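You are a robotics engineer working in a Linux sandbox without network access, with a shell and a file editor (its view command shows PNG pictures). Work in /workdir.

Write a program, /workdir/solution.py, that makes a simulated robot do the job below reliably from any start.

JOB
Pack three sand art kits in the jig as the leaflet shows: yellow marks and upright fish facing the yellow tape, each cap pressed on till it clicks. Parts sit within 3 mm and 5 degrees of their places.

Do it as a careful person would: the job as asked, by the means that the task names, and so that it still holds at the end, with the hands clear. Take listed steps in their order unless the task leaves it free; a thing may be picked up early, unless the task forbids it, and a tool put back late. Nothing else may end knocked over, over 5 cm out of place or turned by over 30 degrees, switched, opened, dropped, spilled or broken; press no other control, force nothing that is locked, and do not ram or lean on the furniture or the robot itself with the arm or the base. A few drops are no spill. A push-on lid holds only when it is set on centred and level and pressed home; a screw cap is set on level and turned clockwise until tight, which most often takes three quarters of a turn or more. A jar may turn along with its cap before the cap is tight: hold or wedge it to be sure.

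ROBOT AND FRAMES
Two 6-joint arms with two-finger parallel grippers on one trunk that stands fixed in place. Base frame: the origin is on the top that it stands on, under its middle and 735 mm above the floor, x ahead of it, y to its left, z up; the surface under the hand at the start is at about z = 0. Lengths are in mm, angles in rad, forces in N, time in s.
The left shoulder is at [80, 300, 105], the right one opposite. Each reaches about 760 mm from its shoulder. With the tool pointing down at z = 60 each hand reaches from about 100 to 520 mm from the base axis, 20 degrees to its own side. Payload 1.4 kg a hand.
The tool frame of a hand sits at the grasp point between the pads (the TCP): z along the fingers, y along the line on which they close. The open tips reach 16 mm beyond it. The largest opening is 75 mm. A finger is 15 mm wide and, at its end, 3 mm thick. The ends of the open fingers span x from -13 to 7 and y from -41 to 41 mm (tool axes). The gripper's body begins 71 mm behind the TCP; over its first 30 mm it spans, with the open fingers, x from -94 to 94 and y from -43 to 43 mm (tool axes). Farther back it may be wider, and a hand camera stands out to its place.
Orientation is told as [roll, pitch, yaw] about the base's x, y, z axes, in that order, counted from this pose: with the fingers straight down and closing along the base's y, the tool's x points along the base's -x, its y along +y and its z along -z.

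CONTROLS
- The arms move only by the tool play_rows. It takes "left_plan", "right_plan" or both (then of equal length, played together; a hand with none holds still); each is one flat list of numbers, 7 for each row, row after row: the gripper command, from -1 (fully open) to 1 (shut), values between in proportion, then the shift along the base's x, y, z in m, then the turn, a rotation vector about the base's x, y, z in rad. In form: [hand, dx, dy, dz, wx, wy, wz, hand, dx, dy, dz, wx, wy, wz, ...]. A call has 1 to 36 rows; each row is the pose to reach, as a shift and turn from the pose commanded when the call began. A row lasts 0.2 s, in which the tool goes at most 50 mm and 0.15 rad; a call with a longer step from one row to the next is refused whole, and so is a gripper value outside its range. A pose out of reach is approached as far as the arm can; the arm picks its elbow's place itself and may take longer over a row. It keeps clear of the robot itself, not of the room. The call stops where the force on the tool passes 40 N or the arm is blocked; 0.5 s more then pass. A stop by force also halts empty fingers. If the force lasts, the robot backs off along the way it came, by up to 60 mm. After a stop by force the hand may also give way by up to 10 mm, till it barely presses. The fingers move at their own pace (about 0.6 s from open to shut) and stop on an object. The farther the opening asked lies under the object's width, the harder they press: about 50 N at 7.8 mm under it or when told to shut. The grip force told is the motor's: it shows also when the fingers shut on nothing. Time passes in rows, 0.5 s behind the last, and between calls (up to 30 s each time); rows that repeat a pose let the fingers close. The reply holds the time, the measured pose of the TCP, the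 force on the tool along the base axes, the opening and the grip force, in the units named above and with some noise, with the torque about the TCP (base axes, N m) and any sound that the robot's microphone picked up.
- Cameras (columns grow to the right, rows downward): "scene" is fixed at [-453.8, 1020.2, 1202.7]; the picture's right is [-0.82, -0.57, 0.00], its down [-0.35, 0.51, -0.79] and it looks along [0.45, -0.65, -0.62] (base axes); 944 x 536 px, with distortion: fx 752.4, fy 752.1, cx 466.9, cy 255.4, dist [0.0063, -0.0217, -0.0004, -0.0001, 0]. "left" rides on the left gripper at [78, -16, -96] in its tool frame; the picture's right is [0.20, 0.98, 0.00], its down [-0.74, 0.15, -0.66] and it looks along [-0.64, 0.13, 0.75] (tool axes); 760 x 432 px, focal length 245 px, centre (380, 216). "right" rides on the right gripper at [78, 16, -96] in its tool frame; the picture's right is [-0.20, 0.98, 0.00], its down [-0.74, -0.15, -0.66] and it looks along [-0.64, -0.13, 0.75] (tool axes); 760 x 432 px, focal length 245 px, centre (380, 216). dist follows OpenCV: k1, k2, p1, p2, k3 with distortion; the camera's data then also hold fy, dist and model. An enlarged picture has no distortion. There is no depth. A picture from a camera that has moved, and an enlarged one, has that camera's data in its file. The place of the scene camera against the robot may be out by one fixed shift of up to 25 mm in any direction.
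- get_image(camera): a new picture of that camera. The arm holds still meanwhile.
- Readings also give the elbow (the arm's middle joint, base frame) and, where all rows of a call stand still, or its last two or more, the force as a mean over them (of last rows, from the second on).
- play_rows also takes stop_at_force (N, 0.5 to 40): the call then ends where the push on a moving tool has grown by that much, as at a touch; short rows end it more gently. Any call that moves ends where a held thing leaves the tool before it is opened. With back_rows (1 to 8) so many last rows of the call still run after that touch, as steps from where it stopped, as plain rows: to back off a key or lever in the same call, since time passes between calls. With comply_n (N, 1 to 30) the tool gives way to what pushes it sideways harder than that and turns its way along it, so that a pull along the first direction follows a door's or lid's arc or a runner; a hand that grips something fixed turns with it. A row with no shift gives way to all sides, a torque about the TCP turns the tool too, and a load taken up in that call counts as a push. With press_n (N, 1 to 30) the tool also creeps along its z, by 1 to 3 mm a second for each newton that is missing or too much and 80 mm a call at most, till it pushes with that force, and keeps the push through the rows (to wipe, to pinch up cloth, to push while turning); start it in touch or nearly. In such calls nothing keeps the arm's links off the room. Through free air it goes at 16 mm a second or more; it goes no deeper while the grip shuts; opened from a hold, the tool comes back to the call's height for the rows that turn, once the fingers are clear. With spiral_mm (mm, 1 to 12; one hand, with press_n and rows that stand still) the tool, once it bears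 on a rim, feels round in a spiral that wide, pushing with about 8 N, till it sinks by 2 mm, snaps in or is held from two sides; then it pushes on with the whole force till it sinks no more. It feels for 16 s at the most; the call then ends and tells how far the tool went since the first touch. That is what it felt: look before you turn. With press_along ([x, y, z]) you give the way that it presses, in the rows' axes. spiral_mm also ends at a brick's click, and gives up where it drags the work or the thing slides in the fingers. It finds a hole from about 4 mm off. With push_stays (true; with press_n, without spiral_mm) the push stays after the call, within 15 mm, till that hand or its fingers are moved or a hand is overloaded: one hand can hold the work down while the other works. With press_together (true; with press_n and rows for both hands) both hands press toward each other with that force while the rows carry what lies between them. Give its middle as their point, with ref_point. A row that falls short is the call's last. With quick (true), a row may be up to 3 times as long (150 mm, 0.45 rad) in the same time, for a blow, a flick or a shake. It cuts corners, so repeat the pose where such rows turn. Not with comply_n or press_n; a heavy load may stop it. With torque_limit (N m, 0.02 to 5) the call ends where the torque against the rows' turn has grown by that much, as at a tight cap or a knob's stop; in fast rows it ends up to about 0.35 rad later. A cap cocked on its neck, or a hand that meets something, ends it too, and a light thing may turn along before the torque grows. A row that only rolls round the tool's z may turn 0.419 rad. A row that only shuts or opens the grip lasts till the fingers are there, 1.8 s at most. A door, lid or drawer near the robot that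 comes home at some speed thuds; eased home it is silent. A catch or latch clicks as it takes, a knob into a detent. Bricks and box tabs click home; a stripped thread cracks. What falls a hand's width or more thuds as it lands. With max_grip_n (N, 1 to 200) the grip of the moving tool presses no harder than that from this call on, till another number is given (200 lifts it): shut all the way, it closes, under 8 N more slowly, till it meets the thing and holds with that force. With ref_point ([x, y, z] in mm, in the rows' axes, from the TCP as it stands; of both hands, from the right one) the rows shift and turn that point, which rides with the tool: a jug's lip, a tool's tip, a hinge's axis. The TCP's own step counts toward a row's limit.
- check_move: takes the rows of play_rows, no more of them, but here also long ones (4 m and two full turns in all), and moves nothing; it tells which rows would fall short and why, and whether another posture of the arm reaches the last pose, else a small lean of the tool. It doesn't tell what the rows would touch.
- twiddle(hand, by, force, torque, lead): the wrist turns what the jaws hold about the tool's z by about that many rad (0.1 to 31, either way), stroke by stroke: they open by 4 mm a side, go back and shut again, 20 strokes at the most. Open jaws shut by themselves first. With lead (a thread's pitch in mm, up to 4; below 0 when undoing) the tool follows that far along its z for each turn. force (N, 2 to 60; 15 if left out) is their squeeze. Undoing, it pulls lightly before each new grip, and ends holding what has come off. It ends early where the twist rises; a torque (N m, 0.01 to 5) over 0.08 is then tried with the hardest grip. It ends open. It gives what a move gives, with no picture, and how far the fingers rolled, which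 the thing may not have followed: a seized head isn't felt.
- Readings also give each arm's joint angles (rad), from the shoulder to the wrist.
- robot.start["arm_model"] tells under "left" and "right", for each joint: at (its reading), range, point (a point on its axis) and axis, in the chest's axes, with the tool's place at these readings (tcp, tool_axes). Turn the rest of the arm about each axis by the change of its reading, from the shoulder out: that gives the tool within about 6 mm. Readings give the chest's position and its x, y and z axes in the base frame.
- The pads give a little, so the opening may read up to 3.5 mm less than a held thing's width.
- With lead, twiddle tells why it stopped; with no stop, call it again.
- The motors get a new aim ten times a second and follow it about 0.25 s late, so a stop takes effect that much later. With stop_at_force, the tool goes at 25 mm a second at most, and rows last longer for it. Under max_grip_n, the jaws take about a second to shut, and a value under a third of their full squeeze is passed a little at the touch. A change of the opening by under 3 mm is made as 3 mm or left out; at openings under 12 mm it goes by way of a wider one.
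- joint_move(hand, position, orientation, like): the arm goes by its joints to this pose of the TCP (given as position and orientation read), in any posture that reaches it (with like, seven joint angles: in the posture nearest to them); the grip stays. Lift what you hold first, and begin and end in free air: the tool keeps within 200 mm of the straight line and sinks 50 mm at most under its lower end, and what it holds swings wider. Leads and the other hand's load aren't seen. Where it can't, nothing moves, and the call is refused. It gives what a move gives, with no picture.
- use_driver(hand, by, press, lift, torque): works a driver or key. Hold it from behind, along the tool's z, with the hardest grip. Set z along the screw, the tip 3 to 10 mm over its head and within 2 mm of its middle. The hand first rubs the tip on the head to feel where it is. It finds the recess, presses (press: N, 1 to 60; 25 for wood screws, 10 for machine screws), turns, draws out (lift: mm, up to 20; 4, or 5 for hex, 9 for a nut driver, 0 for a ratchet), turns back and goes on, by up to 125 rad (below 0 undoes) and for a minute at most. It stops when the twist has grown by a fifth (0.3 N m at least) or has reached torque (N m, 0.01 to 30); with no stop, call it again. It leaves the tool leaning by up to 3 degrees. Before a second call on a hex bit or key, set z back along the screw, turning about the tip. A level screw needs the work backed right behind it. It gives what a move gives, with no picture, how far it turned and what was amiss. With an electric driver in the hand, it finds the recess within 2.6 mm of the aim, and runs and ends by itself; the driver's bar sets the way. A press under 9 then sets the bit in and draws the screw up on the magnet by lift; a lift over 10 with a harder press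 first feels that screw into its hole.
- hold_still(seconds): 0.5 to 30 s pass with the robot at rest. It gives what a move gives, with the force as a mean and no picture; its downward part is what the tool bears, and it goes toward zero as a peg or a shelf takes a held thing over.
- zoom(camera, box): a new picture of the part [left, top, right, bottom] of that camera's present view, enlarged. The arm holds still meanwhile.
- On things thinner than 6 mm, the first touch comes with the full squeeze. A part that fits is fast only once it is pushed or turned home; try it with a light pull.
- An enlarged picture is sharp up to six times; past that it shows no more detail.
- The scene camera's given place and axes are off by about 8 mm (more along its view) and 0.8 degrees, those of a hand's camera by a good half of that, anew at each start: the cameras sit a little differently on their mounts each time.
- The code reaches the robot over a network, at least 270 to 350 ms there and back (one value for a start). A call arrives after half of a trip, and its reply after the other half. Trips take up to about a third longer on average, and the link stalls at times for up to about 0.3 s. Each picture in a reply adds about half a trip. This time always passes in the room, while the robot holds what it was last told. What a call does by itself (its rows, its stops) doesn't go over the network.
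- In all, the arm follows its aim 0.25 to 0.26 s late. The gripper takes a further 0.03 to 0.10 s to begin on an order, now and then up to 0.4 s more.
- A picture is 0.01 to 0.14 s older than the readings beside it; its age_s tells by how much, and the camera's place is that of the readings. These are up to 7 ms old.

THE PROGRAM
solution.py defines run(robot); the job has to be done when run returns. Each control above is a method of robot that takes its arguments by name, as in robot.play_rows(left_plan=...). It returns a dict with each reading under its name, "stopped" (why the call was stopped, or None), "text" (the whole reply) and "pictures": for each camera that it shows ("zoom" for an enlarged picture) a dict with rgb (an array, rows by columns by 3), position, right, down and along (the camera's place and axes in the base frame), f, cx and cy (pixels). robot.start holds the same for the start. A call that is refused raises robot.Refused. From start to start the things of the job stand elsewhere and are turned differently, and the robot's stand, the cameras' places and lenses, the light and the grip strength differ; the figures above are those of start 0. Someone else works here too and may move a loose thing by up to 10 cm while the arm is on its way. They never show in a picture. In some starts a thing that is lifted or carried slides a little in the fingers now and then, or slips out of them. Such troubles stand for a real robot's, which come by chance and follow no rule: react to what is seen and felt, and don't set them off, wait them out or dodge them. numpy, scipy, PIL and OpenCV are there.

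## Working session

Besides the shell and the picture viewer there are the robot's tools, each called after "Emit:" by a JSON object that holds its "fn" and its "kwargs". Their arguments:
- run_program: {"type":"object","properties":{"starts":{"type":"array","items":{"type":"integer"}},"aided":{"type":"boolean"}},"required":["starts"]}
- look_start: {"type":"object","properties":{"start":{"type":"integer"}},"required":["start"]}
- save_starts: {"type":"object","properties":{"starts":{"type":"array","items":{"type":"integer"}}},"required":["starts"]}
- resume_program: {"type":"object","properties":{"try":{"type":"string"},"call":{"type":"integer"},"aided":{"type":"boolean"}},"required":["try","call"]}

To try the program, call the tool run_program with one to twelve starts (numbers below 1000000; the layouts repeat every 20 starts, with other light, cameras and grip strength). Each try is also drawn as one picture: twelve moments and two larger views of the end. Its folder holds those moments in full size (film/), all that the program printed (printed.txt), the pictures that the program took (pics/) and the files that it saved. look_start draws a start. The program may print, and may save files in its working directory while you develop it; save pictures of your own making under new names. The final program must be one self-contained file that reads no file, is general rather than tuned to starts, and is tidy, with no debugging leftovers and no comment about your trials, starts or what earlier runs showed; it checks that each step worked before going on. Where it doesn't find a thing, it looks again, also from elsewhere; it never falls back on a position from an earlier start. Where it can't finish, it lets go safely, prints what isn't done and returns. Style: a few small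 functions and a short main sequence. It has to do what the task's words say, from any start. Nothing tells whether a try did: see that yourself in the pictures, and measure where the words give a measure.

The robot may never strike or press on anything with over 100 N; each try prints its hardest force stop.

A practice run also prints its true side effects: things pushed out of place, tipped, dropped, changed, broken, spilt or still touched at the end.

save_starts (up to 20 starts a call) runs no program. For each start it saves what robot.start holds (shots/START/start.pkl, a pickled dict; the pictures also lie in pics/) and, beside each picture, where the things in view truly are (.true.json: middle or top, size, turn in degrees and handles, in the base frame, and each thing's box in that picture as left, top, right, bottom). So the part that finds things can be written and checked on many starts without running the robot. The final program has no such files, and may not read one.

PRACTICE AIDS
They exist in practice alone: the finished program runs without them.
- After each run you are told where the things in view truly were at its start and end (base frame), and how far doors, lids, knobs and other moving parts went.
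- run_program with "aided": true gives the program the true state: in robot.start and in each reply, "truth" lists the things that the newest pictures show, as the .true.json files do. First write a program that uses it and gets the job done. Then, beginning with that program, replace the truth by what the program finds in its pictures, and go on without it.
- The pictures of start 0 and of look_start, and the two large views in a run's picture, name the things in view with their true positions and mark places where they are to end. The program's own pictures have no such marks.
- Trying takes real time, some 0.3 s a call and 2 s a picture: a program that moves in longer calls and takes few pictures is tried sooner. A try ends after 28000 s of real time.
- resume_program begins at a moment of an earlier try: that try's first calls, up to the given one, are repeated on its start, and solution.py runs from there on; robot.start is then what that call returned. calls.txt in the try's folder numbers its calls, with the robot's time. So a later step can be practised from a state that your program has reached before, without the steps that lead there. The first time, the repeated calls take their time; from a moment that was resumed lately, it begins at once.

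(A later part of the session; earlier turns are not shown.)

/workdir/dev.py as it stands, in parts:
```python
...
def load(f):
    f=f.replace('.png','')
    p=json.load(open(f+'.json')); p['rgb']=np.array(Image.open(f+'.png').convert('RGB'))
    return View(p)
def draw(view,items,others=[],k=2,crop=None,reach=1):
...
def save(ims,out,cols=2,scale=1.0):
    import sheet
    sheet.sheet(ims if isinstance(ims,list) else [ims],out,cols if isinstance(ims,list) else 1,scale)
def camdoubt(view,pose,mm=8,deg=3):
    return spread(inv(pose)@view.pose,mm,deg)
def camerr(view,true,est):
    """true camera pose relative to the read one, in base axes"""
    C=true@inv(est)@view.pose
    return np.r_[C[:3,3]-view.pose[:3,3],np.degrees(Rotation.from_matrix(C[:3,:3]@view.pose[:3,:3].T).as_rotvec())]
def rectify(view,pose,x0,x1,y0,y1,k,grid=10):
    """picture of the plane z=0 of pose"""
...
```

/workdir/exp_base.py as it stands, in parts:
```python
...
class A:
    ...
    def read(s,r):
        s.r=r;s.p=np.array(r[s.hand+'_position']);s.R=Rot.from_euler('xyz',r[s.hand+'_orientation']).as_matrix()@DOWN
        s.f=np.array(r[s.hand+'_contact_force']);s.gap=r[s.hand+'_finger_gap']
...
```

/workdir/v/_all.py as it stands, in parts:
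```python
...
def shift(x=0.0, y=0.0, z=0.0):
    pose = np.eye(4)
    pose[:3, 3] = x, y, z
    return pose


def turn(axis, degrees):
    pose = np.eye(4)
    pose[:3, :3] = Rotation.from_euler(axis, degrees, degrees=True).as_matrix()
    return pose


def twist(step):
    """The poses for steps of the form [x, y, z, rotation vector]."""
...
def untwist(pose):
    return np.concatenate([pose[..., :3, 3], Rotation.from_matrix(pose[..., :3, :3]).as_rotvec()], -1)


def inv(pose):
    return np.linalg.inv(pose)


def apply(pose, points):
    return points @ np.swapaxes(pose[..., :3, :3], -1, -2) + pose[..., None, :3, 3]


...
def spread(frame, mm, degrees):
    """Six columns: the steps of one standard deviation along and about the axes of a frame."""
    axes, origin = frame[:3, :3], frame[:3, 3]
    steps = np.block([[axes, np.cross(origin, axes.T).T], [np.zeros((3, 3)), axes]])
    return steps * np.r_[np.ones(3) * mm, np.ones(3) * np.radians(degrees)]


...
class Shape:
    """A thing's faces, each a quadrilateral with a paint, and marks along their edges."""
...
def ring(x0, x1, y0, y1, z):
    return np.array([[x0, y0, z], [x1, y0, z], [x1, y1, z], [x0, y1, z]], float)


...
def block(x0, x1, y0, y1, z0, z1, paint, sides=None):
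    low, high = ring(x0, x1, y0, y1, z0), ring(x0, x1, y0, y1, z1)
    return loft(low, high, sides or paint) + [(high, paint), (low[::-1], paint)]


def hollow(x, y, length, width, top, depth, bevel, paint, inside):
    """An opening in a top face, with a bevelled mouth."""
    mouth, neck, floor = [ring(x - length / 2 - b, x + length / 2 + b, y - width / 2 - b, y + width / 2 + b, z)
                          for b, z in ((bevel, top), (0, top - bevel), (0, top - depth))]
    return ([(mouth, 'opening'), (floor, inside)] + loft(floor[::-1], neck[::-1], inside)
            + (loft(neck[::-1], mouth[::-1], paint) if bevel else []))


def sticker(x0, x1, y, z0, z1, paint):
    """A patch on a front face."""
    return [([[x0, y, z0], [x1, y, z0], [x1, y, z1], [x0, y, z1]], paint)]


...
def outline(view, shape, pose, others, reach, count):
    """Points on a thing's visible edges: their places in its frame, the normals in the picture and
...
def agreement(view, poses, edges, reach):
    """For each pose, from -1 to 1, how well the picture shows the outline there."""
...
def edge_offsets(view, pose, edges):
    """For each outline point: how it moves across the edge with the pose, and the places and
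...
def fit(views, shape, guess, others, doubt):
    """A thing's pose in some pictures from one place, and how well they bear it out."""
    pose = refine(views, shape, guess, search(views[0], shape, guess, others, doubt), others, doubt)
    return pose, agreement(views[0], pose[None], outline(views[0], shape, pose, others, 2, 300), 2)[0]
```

View /workdir/v/a.png

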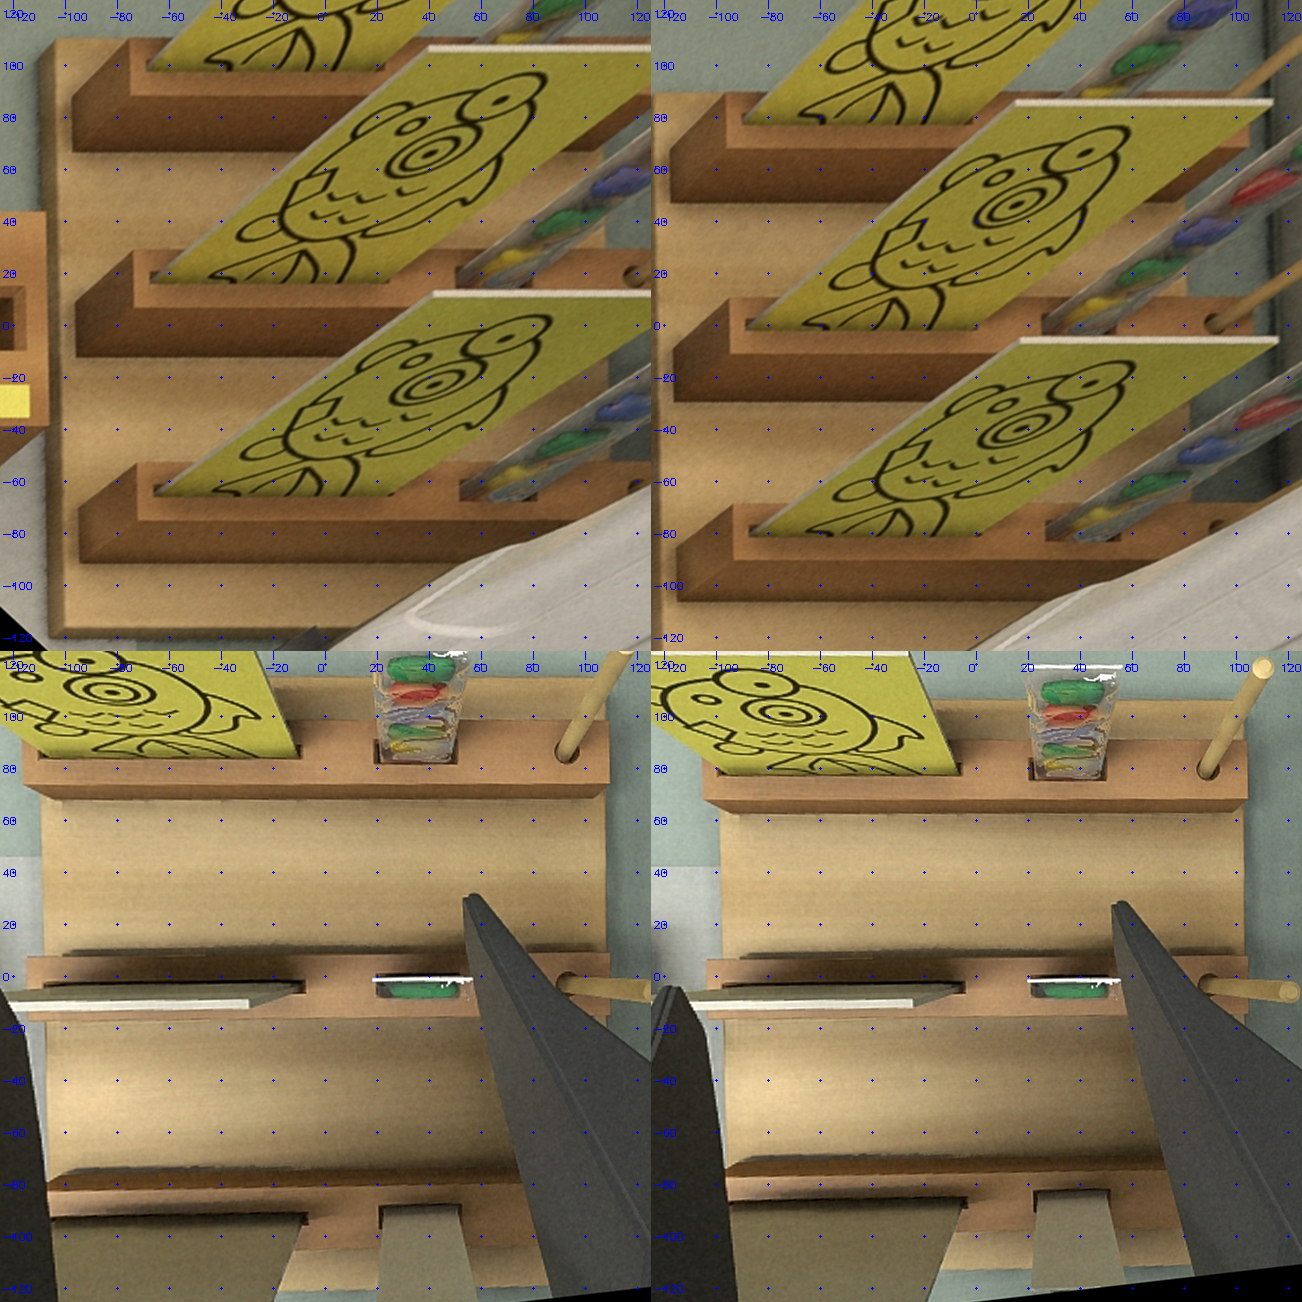

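View /workdir/v/b.png

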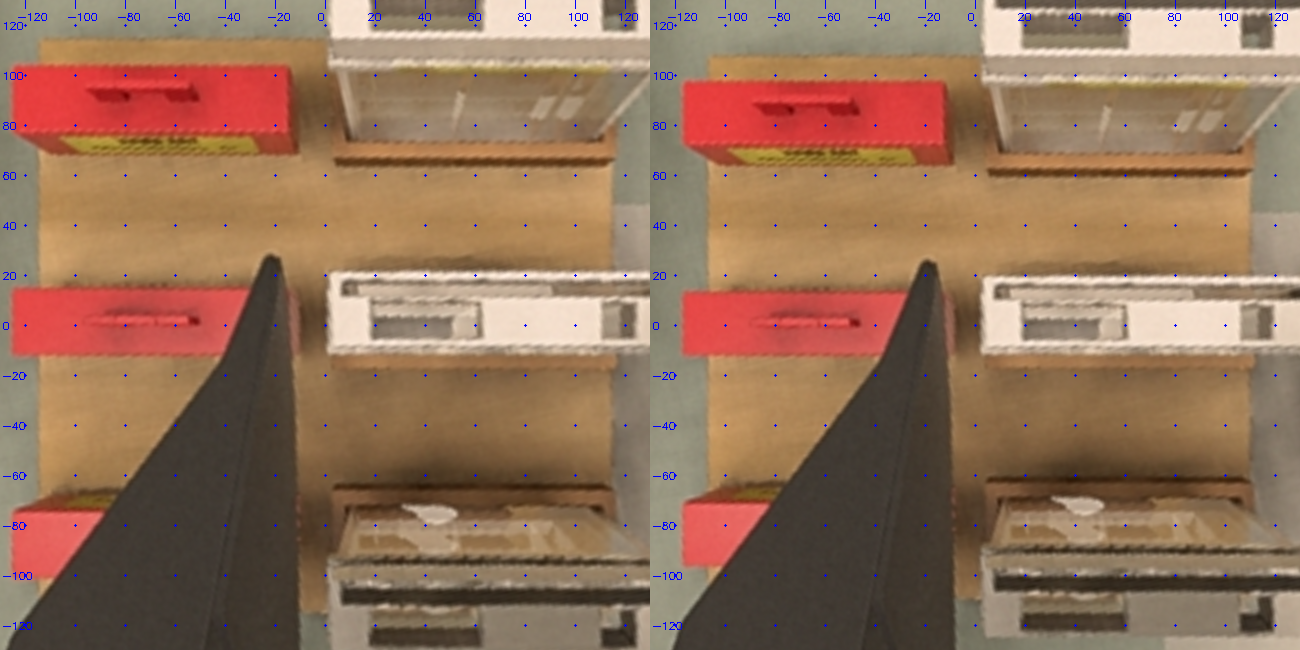

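```bash
cd /workdir; cat >> dev.py <<'EOF'
def param_fit(make,par,free,shots,iters=4,sig=None,others=None):
    """make(par)->faces ; shots: list of [views,guess,doubt]"""
    par=dict(par);p0=dict(par);S=Shape(make(par));poses=[]
    for k,(vs,T,D) in enumerate(shots):
        P,s=fit(vs,S,T,others(k) if others else [],D);poses.append(P)
    for it in range(iters):
        S=Shape(make(par));Q=S.quads
        A=Q.reshape(-1,3);B=np.roll(Q,-1,1).reshape(-1,3)
        dQ=[]
        for n in free:
            q=dict(par);q[n]+=0.01;dQ.append((np.array([x for x,_ in make(q)],float)-Q)/0.01)
        dQ=np.array(dQ);dA=dQ.reshape(len(free),-1,3);dB=np.roll(dQ,-1,2).reshape(len(free),-1,3)
        nf=len(free);N=nf+6*len(shots);data=[]
        for k,(vs,T,D) in enumerate(shots):
            for v in vs:
                e=outline(v,S,poses[k],others(k) if others else [],1,900)
                if not len(e[0]): continue
                sl,pl,st=edge_offsets(v,poses[k],e)
                m=e[0];d=B-A;t=np.clip(((m[:,None]-A)*d).sum(2)/((d*d).sum(1)+1e-9),0,1)
                dist=np.linalg.norm(A+t[...,None]*d-m[:,None],axis=2);j=dist.argmin(1);t=t[np.arange(len(j)),j][:,None]
                dm=dA[:,j]*(1-t)+dB[:,j]*t
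                J=np.zeros((len(m),N));J[:,:nf]=np.einsum('fnc,nc->nf',dm,sl[:,:3]);J[:,nf+6*k:nf+6*k+6]=sl
                data.append((J,pl,st))
        J,pl,st=map(np.concatenate,zip(*data))
        H0=np.zeros((N,N));g0=np.zeros(N)
        for i,n in enumerate(free): H0[i,i]=1/1.5**2;g0[i]=H0[i,i]*(par[n]-p0[n])
        for k,(vs,T,D) in enumerate(shots):
            s=slice(nf+6*k,nf+6*k+6);H0[s,s]=inv(D@D.T+np.diag([1e-6]*3+[1e-10]*3));g0[s]=H0[s,s]@untwist(inv(T)@poses[k])
        x=np.zeros(N)
        for w in np.repeat((3,2.5,2,1.5) if it==0 else (2,1.5,1.2,1) if it<iters-1 else (1.2,1,.8),3):
            W=st*np.exp(-.5*((pl-(J@x)[:,None])/w)**2);tot=W.sum(1)+1e-9;aim=(W*pl).sum(1)/tot;tr=tot/(tot+.15)/1.5**2
            H=J.T*tr@J+H0;x=np.linalg.solve(H,J.T@(tr*aim)-g0)
        for i,n in enumerate(free): par[n]+=x[i]
        for k in range(len(shots)): poses[k]=poses[k]@twist(x[nf+6*k:nf+6*k+6])
    sd=np.sqrt(np.diag(inv(H)))
    print(' '.join(f'{n}={par[n]:.2f}({sd[i]:.2f})' for i,n in enumerate(free)))
    S=Shape(make(par))
    for k,(vs,T,D) in enumerate(shots): print(k,round(float(agreement(vs[0],poses[k][None],outline(vs[0],S,poses[k],others(k) if others else [],2,300),2)[0]),2),camerr(vs[0],T,poses[k]))
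    return par,S,poses
def moved(faces,x=0,y=0,z=0): return [(np.array(q)+[x,y,z],p) for q,p in faces]
R3='runs/003_start10/pics/';R4='runs/004_start10/pics/';R6='runs/006_start10/pics/'
def shot(names,T,mm=8,deg=3):
    vs=[load(n) for n in names];return [vs,T,camdoubt(vs[0],T,mm,deg)]
EOF
cat > g4.py <<'EOF'
from dev import *
def jig(p):
    g=lambda n:p[n]
    return (block(-p['L'],p['L'],-p['W'],p['W'],p['z0'],40,'brown')+[(ring(-p['tl'],p['tl'],p['t0'],p['t1'],40.1),'tape')]+sticker(-p['sl'],p['sl'],-p['W']-.1,p['s0'],p['s1'],'tape')
      +sum([hollow(x*p['pitch'],0,p['pl'],p['pw'],40,p['d'],p['b'],'brown','pit') for x in(-1,0,1)],[]))
T=shift(275,-120,0)@turn('z',-90)
sh=[shot([R6+'035_right',R6+'036_zoom',R6+'037_zoom',R6+'038_zoom'],T),shot([R4+'070_left',R4+'071_zoom'],T),shot([R6+'059_right',R6+'060_zoom'],T),shot([R6+'085_right',R6+'086_zoom'],T),shot([R4+'004_left'],T),shot([R3+'000_scene',R3+'006_zoom',R3+'007_zoom',R6+'061_zoom'],T,15,.8)]
p=dict(L=167.5,W=40,z0=2,tl=160,t0=-37,t1=-24,sl=60,s0=10,s1=30,pitch=107,pl=96,pw=20,d=34,b=2.5)
p,S,P=param_fit(jig,p,[k for k in p if k!='L'],sh,6)
a=[draw(sh[3][0][1],[(S,P[3])],k=2,crop=(0,0,760,200)),draw(sh[1][0][1],[(S,P[1])],k=2,crop=(0,0,760,300))]
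save(a,'v/a.png',1)
def rack(p):
    f=block(-p['L'],p['L'],-p['W'],p['W'],0,p['h'],'wood')
    for y in(-80,0,80):
        f+=block(-p['bl'],p['bl'],y-p['bw'],y+p['bw'],p['h'],p['bh'],'bar')
        f+=hollow(p['x1'],y,p['l1'],p['w1'],p['bh'],20,0,'bar','pit')+hollow(p['x2'],y,p['l2'],p['w2'],p['bh'],20,0,'bar','pit')+hollow(p['x3'],y,p['l3'],p['l3'],p['bh'],20,0,'bar','pit')
    for y,t in((-80,p['ta']),(0,p['tb']),(80,p['tc'])):
        f+=[(apply(shift(p['x1'],y,12)@turn('x',t),np.array(q)),c) for q,c in block(-42.5,42.5,-1,1,0,117,'card','fish card card card')]
        f+=moved(block(-12.5,12.5,-3,3,0,110,'blister'),p['x2'],y,12)
    return f
T=shift(295,-425,0)@turn('z',-90)
sh=[shot([R3+'007_zoom'],T,15,.8),shot([R6+'026_right',R6+'027_zoom',R6+'028_zoom',R6+'029_zoom'],T),shot([R4+'081_right',R4+'082_zoom',R4+'083_zoom',R4+'084_zoom'],T),shot([R6+'045_right'],T),shot([R6+'049_right'],T),shot([R3+'000_right'],T)]
p=dict(L=105,W=115,h=9,bl=100,bw=11,bh=32,x1=-50,l1=89,w1=4,x2=33,l2=29,w2=8,x3=85,l3=7.5,ta=1,tb=1,tc=-1.5)
p,S,P=param_fit(rack,p,[k for k in p if k!='x1'],sh,6)
a=[draw(sh[2][0][1],[(S,P[2])],k=1),draw(sh[3][0][0],[(S,P[3])],k=1)]
save(a,'v/b.png',2)
EOF
python3 g4.py
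```

```text
W=40.11(0.03) z0=1.35(0.16) tl=160.41(0.14) t0=-37.15(0.03) t1=-24.94(0.03) sl=65.40(0.22) s0=9.83(0.25) s1=30.65(0.17) pitch=110.13(0.05) pl=95.08(0.07) pw=19.94(0.03) d=29.41(0.12) b=2.25(0.02)
0 0.52 [15.74 -1.19  1.47 -4.67  0.96 -0.04]
1 0.73 [ 5.87  8.82  2.37  6.22 -1.5  -4.07]
2 0.6 [ 5.81 22.44  0.65 -2.85  2.66  0.63]
3 0.81 [ -1.   -10.71   1.28  -2.38   2.93   0.87]
4 0.76 [ 4.22  3.35  8.55  4.71  1.4  -4.53]
5 0.82 [19.44  5.67 -5.71 -0.83 -0.16 -0.31]
L=104.82(0.04) W=115.07(0.03) h=8.27(0.08) bl=99.96(0.05) bw=10.95(0.02) bh=33.45(0.07) l1=88.88(0.21) w1=4.83(0.06) x2=32.92(0.05) l2=28.94(0.15) w2=8.48(0.11) x3=85.11(0.11) l3=8.17(0.13) ta=1.35(0.02) tb=1.36(0.02) tc=-1.49(0.04)
0 0.63 [23.63  0.17  4.42 -0.45  0.43 -0.09]
1 0.49 [14.6   5.47 -3.43  3.31  0.61  0.26]
2 0.65 [0.22 5.5  2.6  3.54 2.32 0.36]
3 0.66 [ 2.32 13.13 -0.63  2.7   2.52  0.85]
4 0.66 [ 2.93 12.92 -1.13  2.67  2.62  0.53]
5 0.57 [ 2.23  8.45 -0.11  4.42  1.06  0.47]
```

View /workdir/v/b.png

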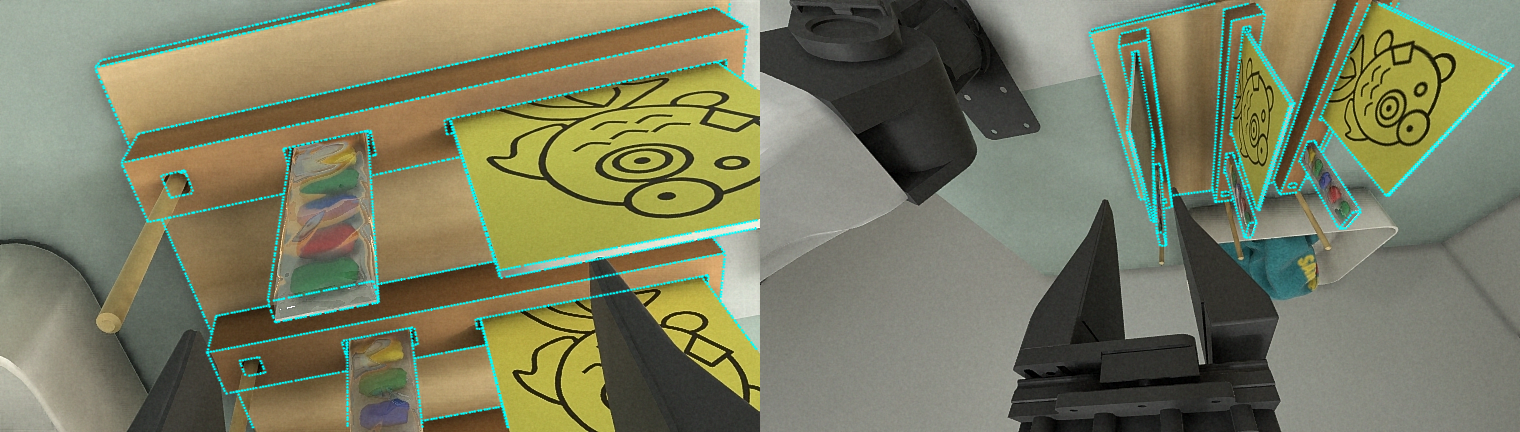

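```bash
cd /workdir; cat > g5.py <<'EOF'
from dev import *
def case(p):
    return (block(-p['bl'],p['bl'],-p['bw'],p['bw'],0,p['f0'],'white','clear white')+block(-p['fl'],p['fl'],-p['fw'],p['fw'],p['f0'],p['f1'],'white')+block(-p['nl'],p['nl'],-p['nw'],p['nw'],p['f1'],108,'white')
     +sticker(-p['sl'],p['sl'],-p['fw']-.05,p['f0']+.3,p['f1']-.3,'tape')
     +hollow(0,p['y1'],p['l1'],p['w1'],108,14,p['b'],'white','hole')+hollow(p['x2'],p['y2'],p['l2'],p['w2'],108,14,p['b'],'white','hole')+hollow(p['x3'],p['y3'],p['l3'],p['w3'],108,14,p['b'],'white','hole'))
def C(x): return shift(x,137,11)@turn('z',-90)
sh=[shot([R6+'008_zoom',R6+'010_zoom'],C(295)),shot([R6+'008_zoom'],C(375)),shot([R4+'006_zoom',R4+'007_zoom',R4+'008_zoom'],C(295)),shot([R4+'006_zoom'],C(375)),shot([R4+'004_left'],C(215)),
 shot([R4+'076_left'],C(295))]+[shot([R3+'006_zoom'],C(x),15,.6) for x in (215,295,375)]
p=dict(bl=47,bw=9.5,f0=89,f1=94,fl=49,fw=11.5,nl=47,nw=9.5,sl=30,y1=5.6,l1=87,w1=3,b=1,x2=-22,y2=-2.8,l2=28,w2=8,x3=28,y3=-2.8,l3=7.8,w3=8)
p,S,P=param_fit(case,p,[k for k in p if k!='nl'],sh,6)
a=[draw(sh[0][0][1],[(S,P[0])],k=2,crop=(200,150,760,400)),draw(sh[2][0][1],[(S,P[2])],k=2,crop=(0,0,560,330))]
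save(a,'v/a.png',1)
def cap(p):
    return (block(-p['L'],p['L'],-p['W'],p['W'],0,p['h'],'red')+block(-p['tl'],p['tl'],-p['tw'],p['tw'],p['h'],p['H'],'red')+sticker(-p['sl'],p['sl'],-p['W']-.1,p['s0'],p['s1'],'label'))
def K(x): return shift(x,255,9)@turn('z',-90)
sh2=[shot([R4+'077_zoom'],K(295)),shot([R6+'011_zoom'],K(295)),shot([R6+'008_zoom'],K(375)),shot([R4+'006_zoom'],K(295)),shot([R4+'076_left'],K(215))]
q=dict(L=49.5,W=12,h=33,tl=18,tw=1.5,H=48,sl=35,s0=4,s1=26)
q,S2,P2=param_fit(cap,q,[k for k in q if k!='L'],sh2,6)
def lb(r):
    f=block(-r['L'],r['L'],-r['W'],r['W'],0,r['h'],'wood')
    for y in(-80,0,80):
        f+=block(r['x']-r['hl'],r['x']+r['hl'],y-r['hw'],y+r['hw'],r['h'],r['H'],'bar')+hollow(r['x'],y,r['l'],r['w'],r['H'],15,0,'bar','pit')+moved(case(p),r['x'],y,11)+moved(cap(q),r['xc'],y,9)
    return f
T=shift(295,195,0)@turn('z',-90)
sh3=[shot([R6+'007_left',R6+'008_zoom',R6+'010_zoom',R6+'011_zoom'],T),shot([R4+'004_left',R4+'006_zoom'],T),shot([R4+'076_left',R4+'077_zoom'],T),shot([R3+'006_zoom'],T,15,.6)]
r=dict(L=115,W=115,h=9,x=58,hl=54,hw=16,H=26,l=98,w=22,xc=-60)
r,S3,P3=param_fit(lb,r,[k for k in r if k!='xc'],sh3,6)
EOF
python3 g5.py
```

```text
bl=47.53(0.28) bw=8.65(0.49) f0=89.21(0.28) f1=93.58(0.06) fl=48.92(0.05) fw=11.33(0.03) nw=9.57(0.02) sl=30.03(0.07) y1=5.58(0.02) l1=87.67(0.11) w1=3.74(0.02) b=0.68(0.01) x2=-22.03(0.04) y2=-3.33(0.02) l2=28.63(0.06) w2=8.04(0.04) x3=27.90(0.06) y3=-2.67(0.03) l3=8.32(0.06) w3=9.34(0.06)
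0 0.28 [  2.6  -12.29   3.23  10.12  -2.13  -5.11]
1 0.85 [ 5.34  0.7  -1.15  6.57 -0.77 -3.22]
2 0.68 [ 3.95  4.16  5.49  4.28  1.02 -4.77]
3 0.74 [ 4.38  8.56  4.42  3.79  0.85 -5.6 ]
4 0.12 [ 0.89 18.56 -7.9  -4.41 -9.82 -5.93]
5 0.88 [ 1.9  -2.26  6.39  3.03  2.49 -4.88]
6 0.87 [-54.85   5.95  -1.05  -0.83   0.29  -0.37]
7 0.87 [21.4   4.32 -3.35 -0.75  0.   -0.29]
8 0.13 [13.82 27.23  4.13  0.06 -0.79  0.05]
W=11.94(0.04) h=31.68(0.38) tl=17.96(0.09) tw=1.30(0.06) H=46.43(0.51) sl=35.16(0.10) s0=4.11(0.17) s1=25.57(0.34)
0 0.63 [-0.77 -2.31  5.74  3.21  1.94 -4.81]
1 0.43 [ 7.75 -5.92 -1.96  5.21 -0.03 -2.81]
2 0.61 [ 5.05 -5.58 -0.9   7.9  -0.48 -2.72]
3 0.59 [ 1.77  0.64  2.69  5.05  0.48 -4.29]
4 0.53 [-2.05  6.7   6.39  0.43  1.43 -5.2 ]
L=114.26(0.08) W=114.46(0.11) h=9.31(0.14) x=57.85(0.06) hl=53.88(0.06) hw=16.90(0.04) H=24.96(0.12) l=96.88(0.30) w=22.39(0.16)
0 0.61 [ 7.76 -3.68  0.47  7.54  0.04 -2.77]
1 0.67 [ 4.3   3.48  5.98  4.4   1.22 -4.56]
2 0.68 [ 1.65 -1.94  6.94  3.    2.73 -4.73]
3 0.78 [22.94  0.39  2.07 -0.57  0.34 -0.02]
```

View /workdir/v/a.png

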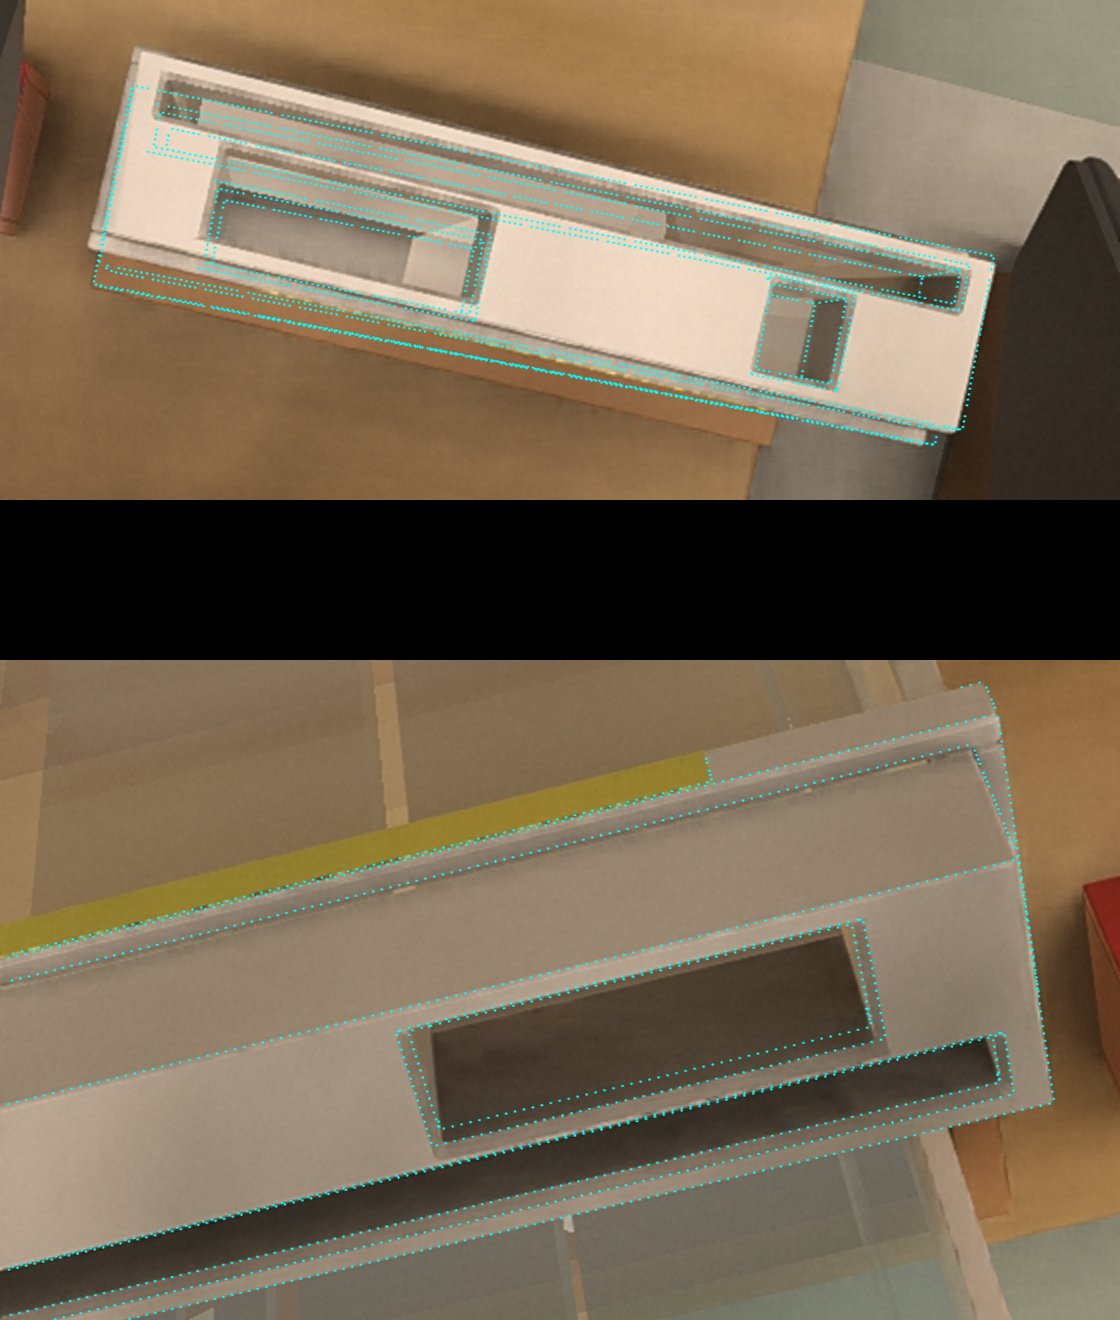

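```bash
cd /workdir; cat > g6.py <<'EOF'
exec(open('g5.py').read().split("def C(x)")[0])
p=dict(bl=47,bw=9.5,f0=89,f1=94,fl=49,fw=11.4,nl=47,nw=9.5,sl=30,y1=5.6,l1=87,w1=3.2,b=1,x2=-22,y2=-2.8,l2=28,w2=8,x3=28,y3=-2.8,l3=7.8,w3=8)
exec('def cap'+open('g5.py').read().split("def cap")[1].split("def K")[0]);q=dict(L=49.5,W=12,h=33,tl=18,tw=1.3,H=48,sl=35,s0=4,s1=26)
exec('def lb'+open('g5.py').read().split("def lb")[1].split("T=shift")[0])
r=dict(L=115,W=115,h=9,x=58,hl=54,hw=17,H=25,l=97,w=22,xc=-60)
LB=Shape(lb(r));T=shift(295,195,0)@turn('z',-90)
sh=[]
for names,rows,mm,dg in [([R6+'007_left',R6+'008_zoom',R6+'010_zoom'],(0,80),8,3),([R4+'004_left',R4+'006_zoom',R4+'007_zoom',R4+'008_zoom'],(-80,0,80),8,3),([R4+'076_left'],(0,),8,3),([R3+'006_zoom'],(-80,0,80),15,.6)]:
    vs,_,D=shot(names,T,mm,dg);P,s=fit(vs,LB,T,[],D);print(s)
    for y in rows:
        C=P@shift(58,y,11);sh.append([vs[1:] or vs,C,spread(shift(0,0,100),0.7,0.4)])
p2,S,P=param_fit(case,p,[k for k in p if k not in('nl','bl','bw')],sh,6)
save([rectify(sh[0][0][-1],P[0]@shift(0,0,108),-50,50,-13,13,15,2),rectify(sh[1][0][0],P[1]@shift(0,0,108),-50,50,-13,13,15,2),rectify(sh[3][0][0],P[3]@shift(0,0,108),-50,50,-13,13,15,2)],'v/a.png',1)
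EOF
python3 g6.py
```

```text
0.61572325
0.64460486
0.63720024
0.73606884
f0=89.15(0.24) f1=93.62(0.04) fl=48.97(0.04) fw=11.35(0.02) nw=9.60(0.02) sl=30.03(0.07) y1=5.61(0.02) l1=87.62(0.10) w1=3.78(0.02) b=0.68(0.01) x2=-21.95(0.04) y2=-2.73(0.02) l2=28.73(0.05) w2=9.30(0.03) x3=28.05(0.05) y3=-2.71(0.03) l3=8.31(0.06) w3=9.29(0.06)
0 0.57 [-2.18 -0.73  0.02  0.18 -0.56  0.15]
1 0.87 [-1.43  0.55 -0.4  -0.13 -0.35  0.  ]
2 0.0 [-0.15 -0.14  0.04 -0.   -0.01 -0.05]
3 0.71 [-1.89  0.22 -0.88 -0.08 -0.59 -0.02]
4 0.73 [-0.81  1.33 -0.93 -0.2  -0.31 -0.25]
5 0.89 [-0.    0.03 -1.17 -0.14 -0.31 -0.05]
6 0.88 [-2.51  1.88 -2.73 -0.14 -0.24 -0.04]
7 0.87 [-1.39  5.15 -3.25 -0.29 -0.2  -0.2 ]
8 0.85 [-1.7   2.69 -2.54 -0.17 -0.17 -0.06]
```

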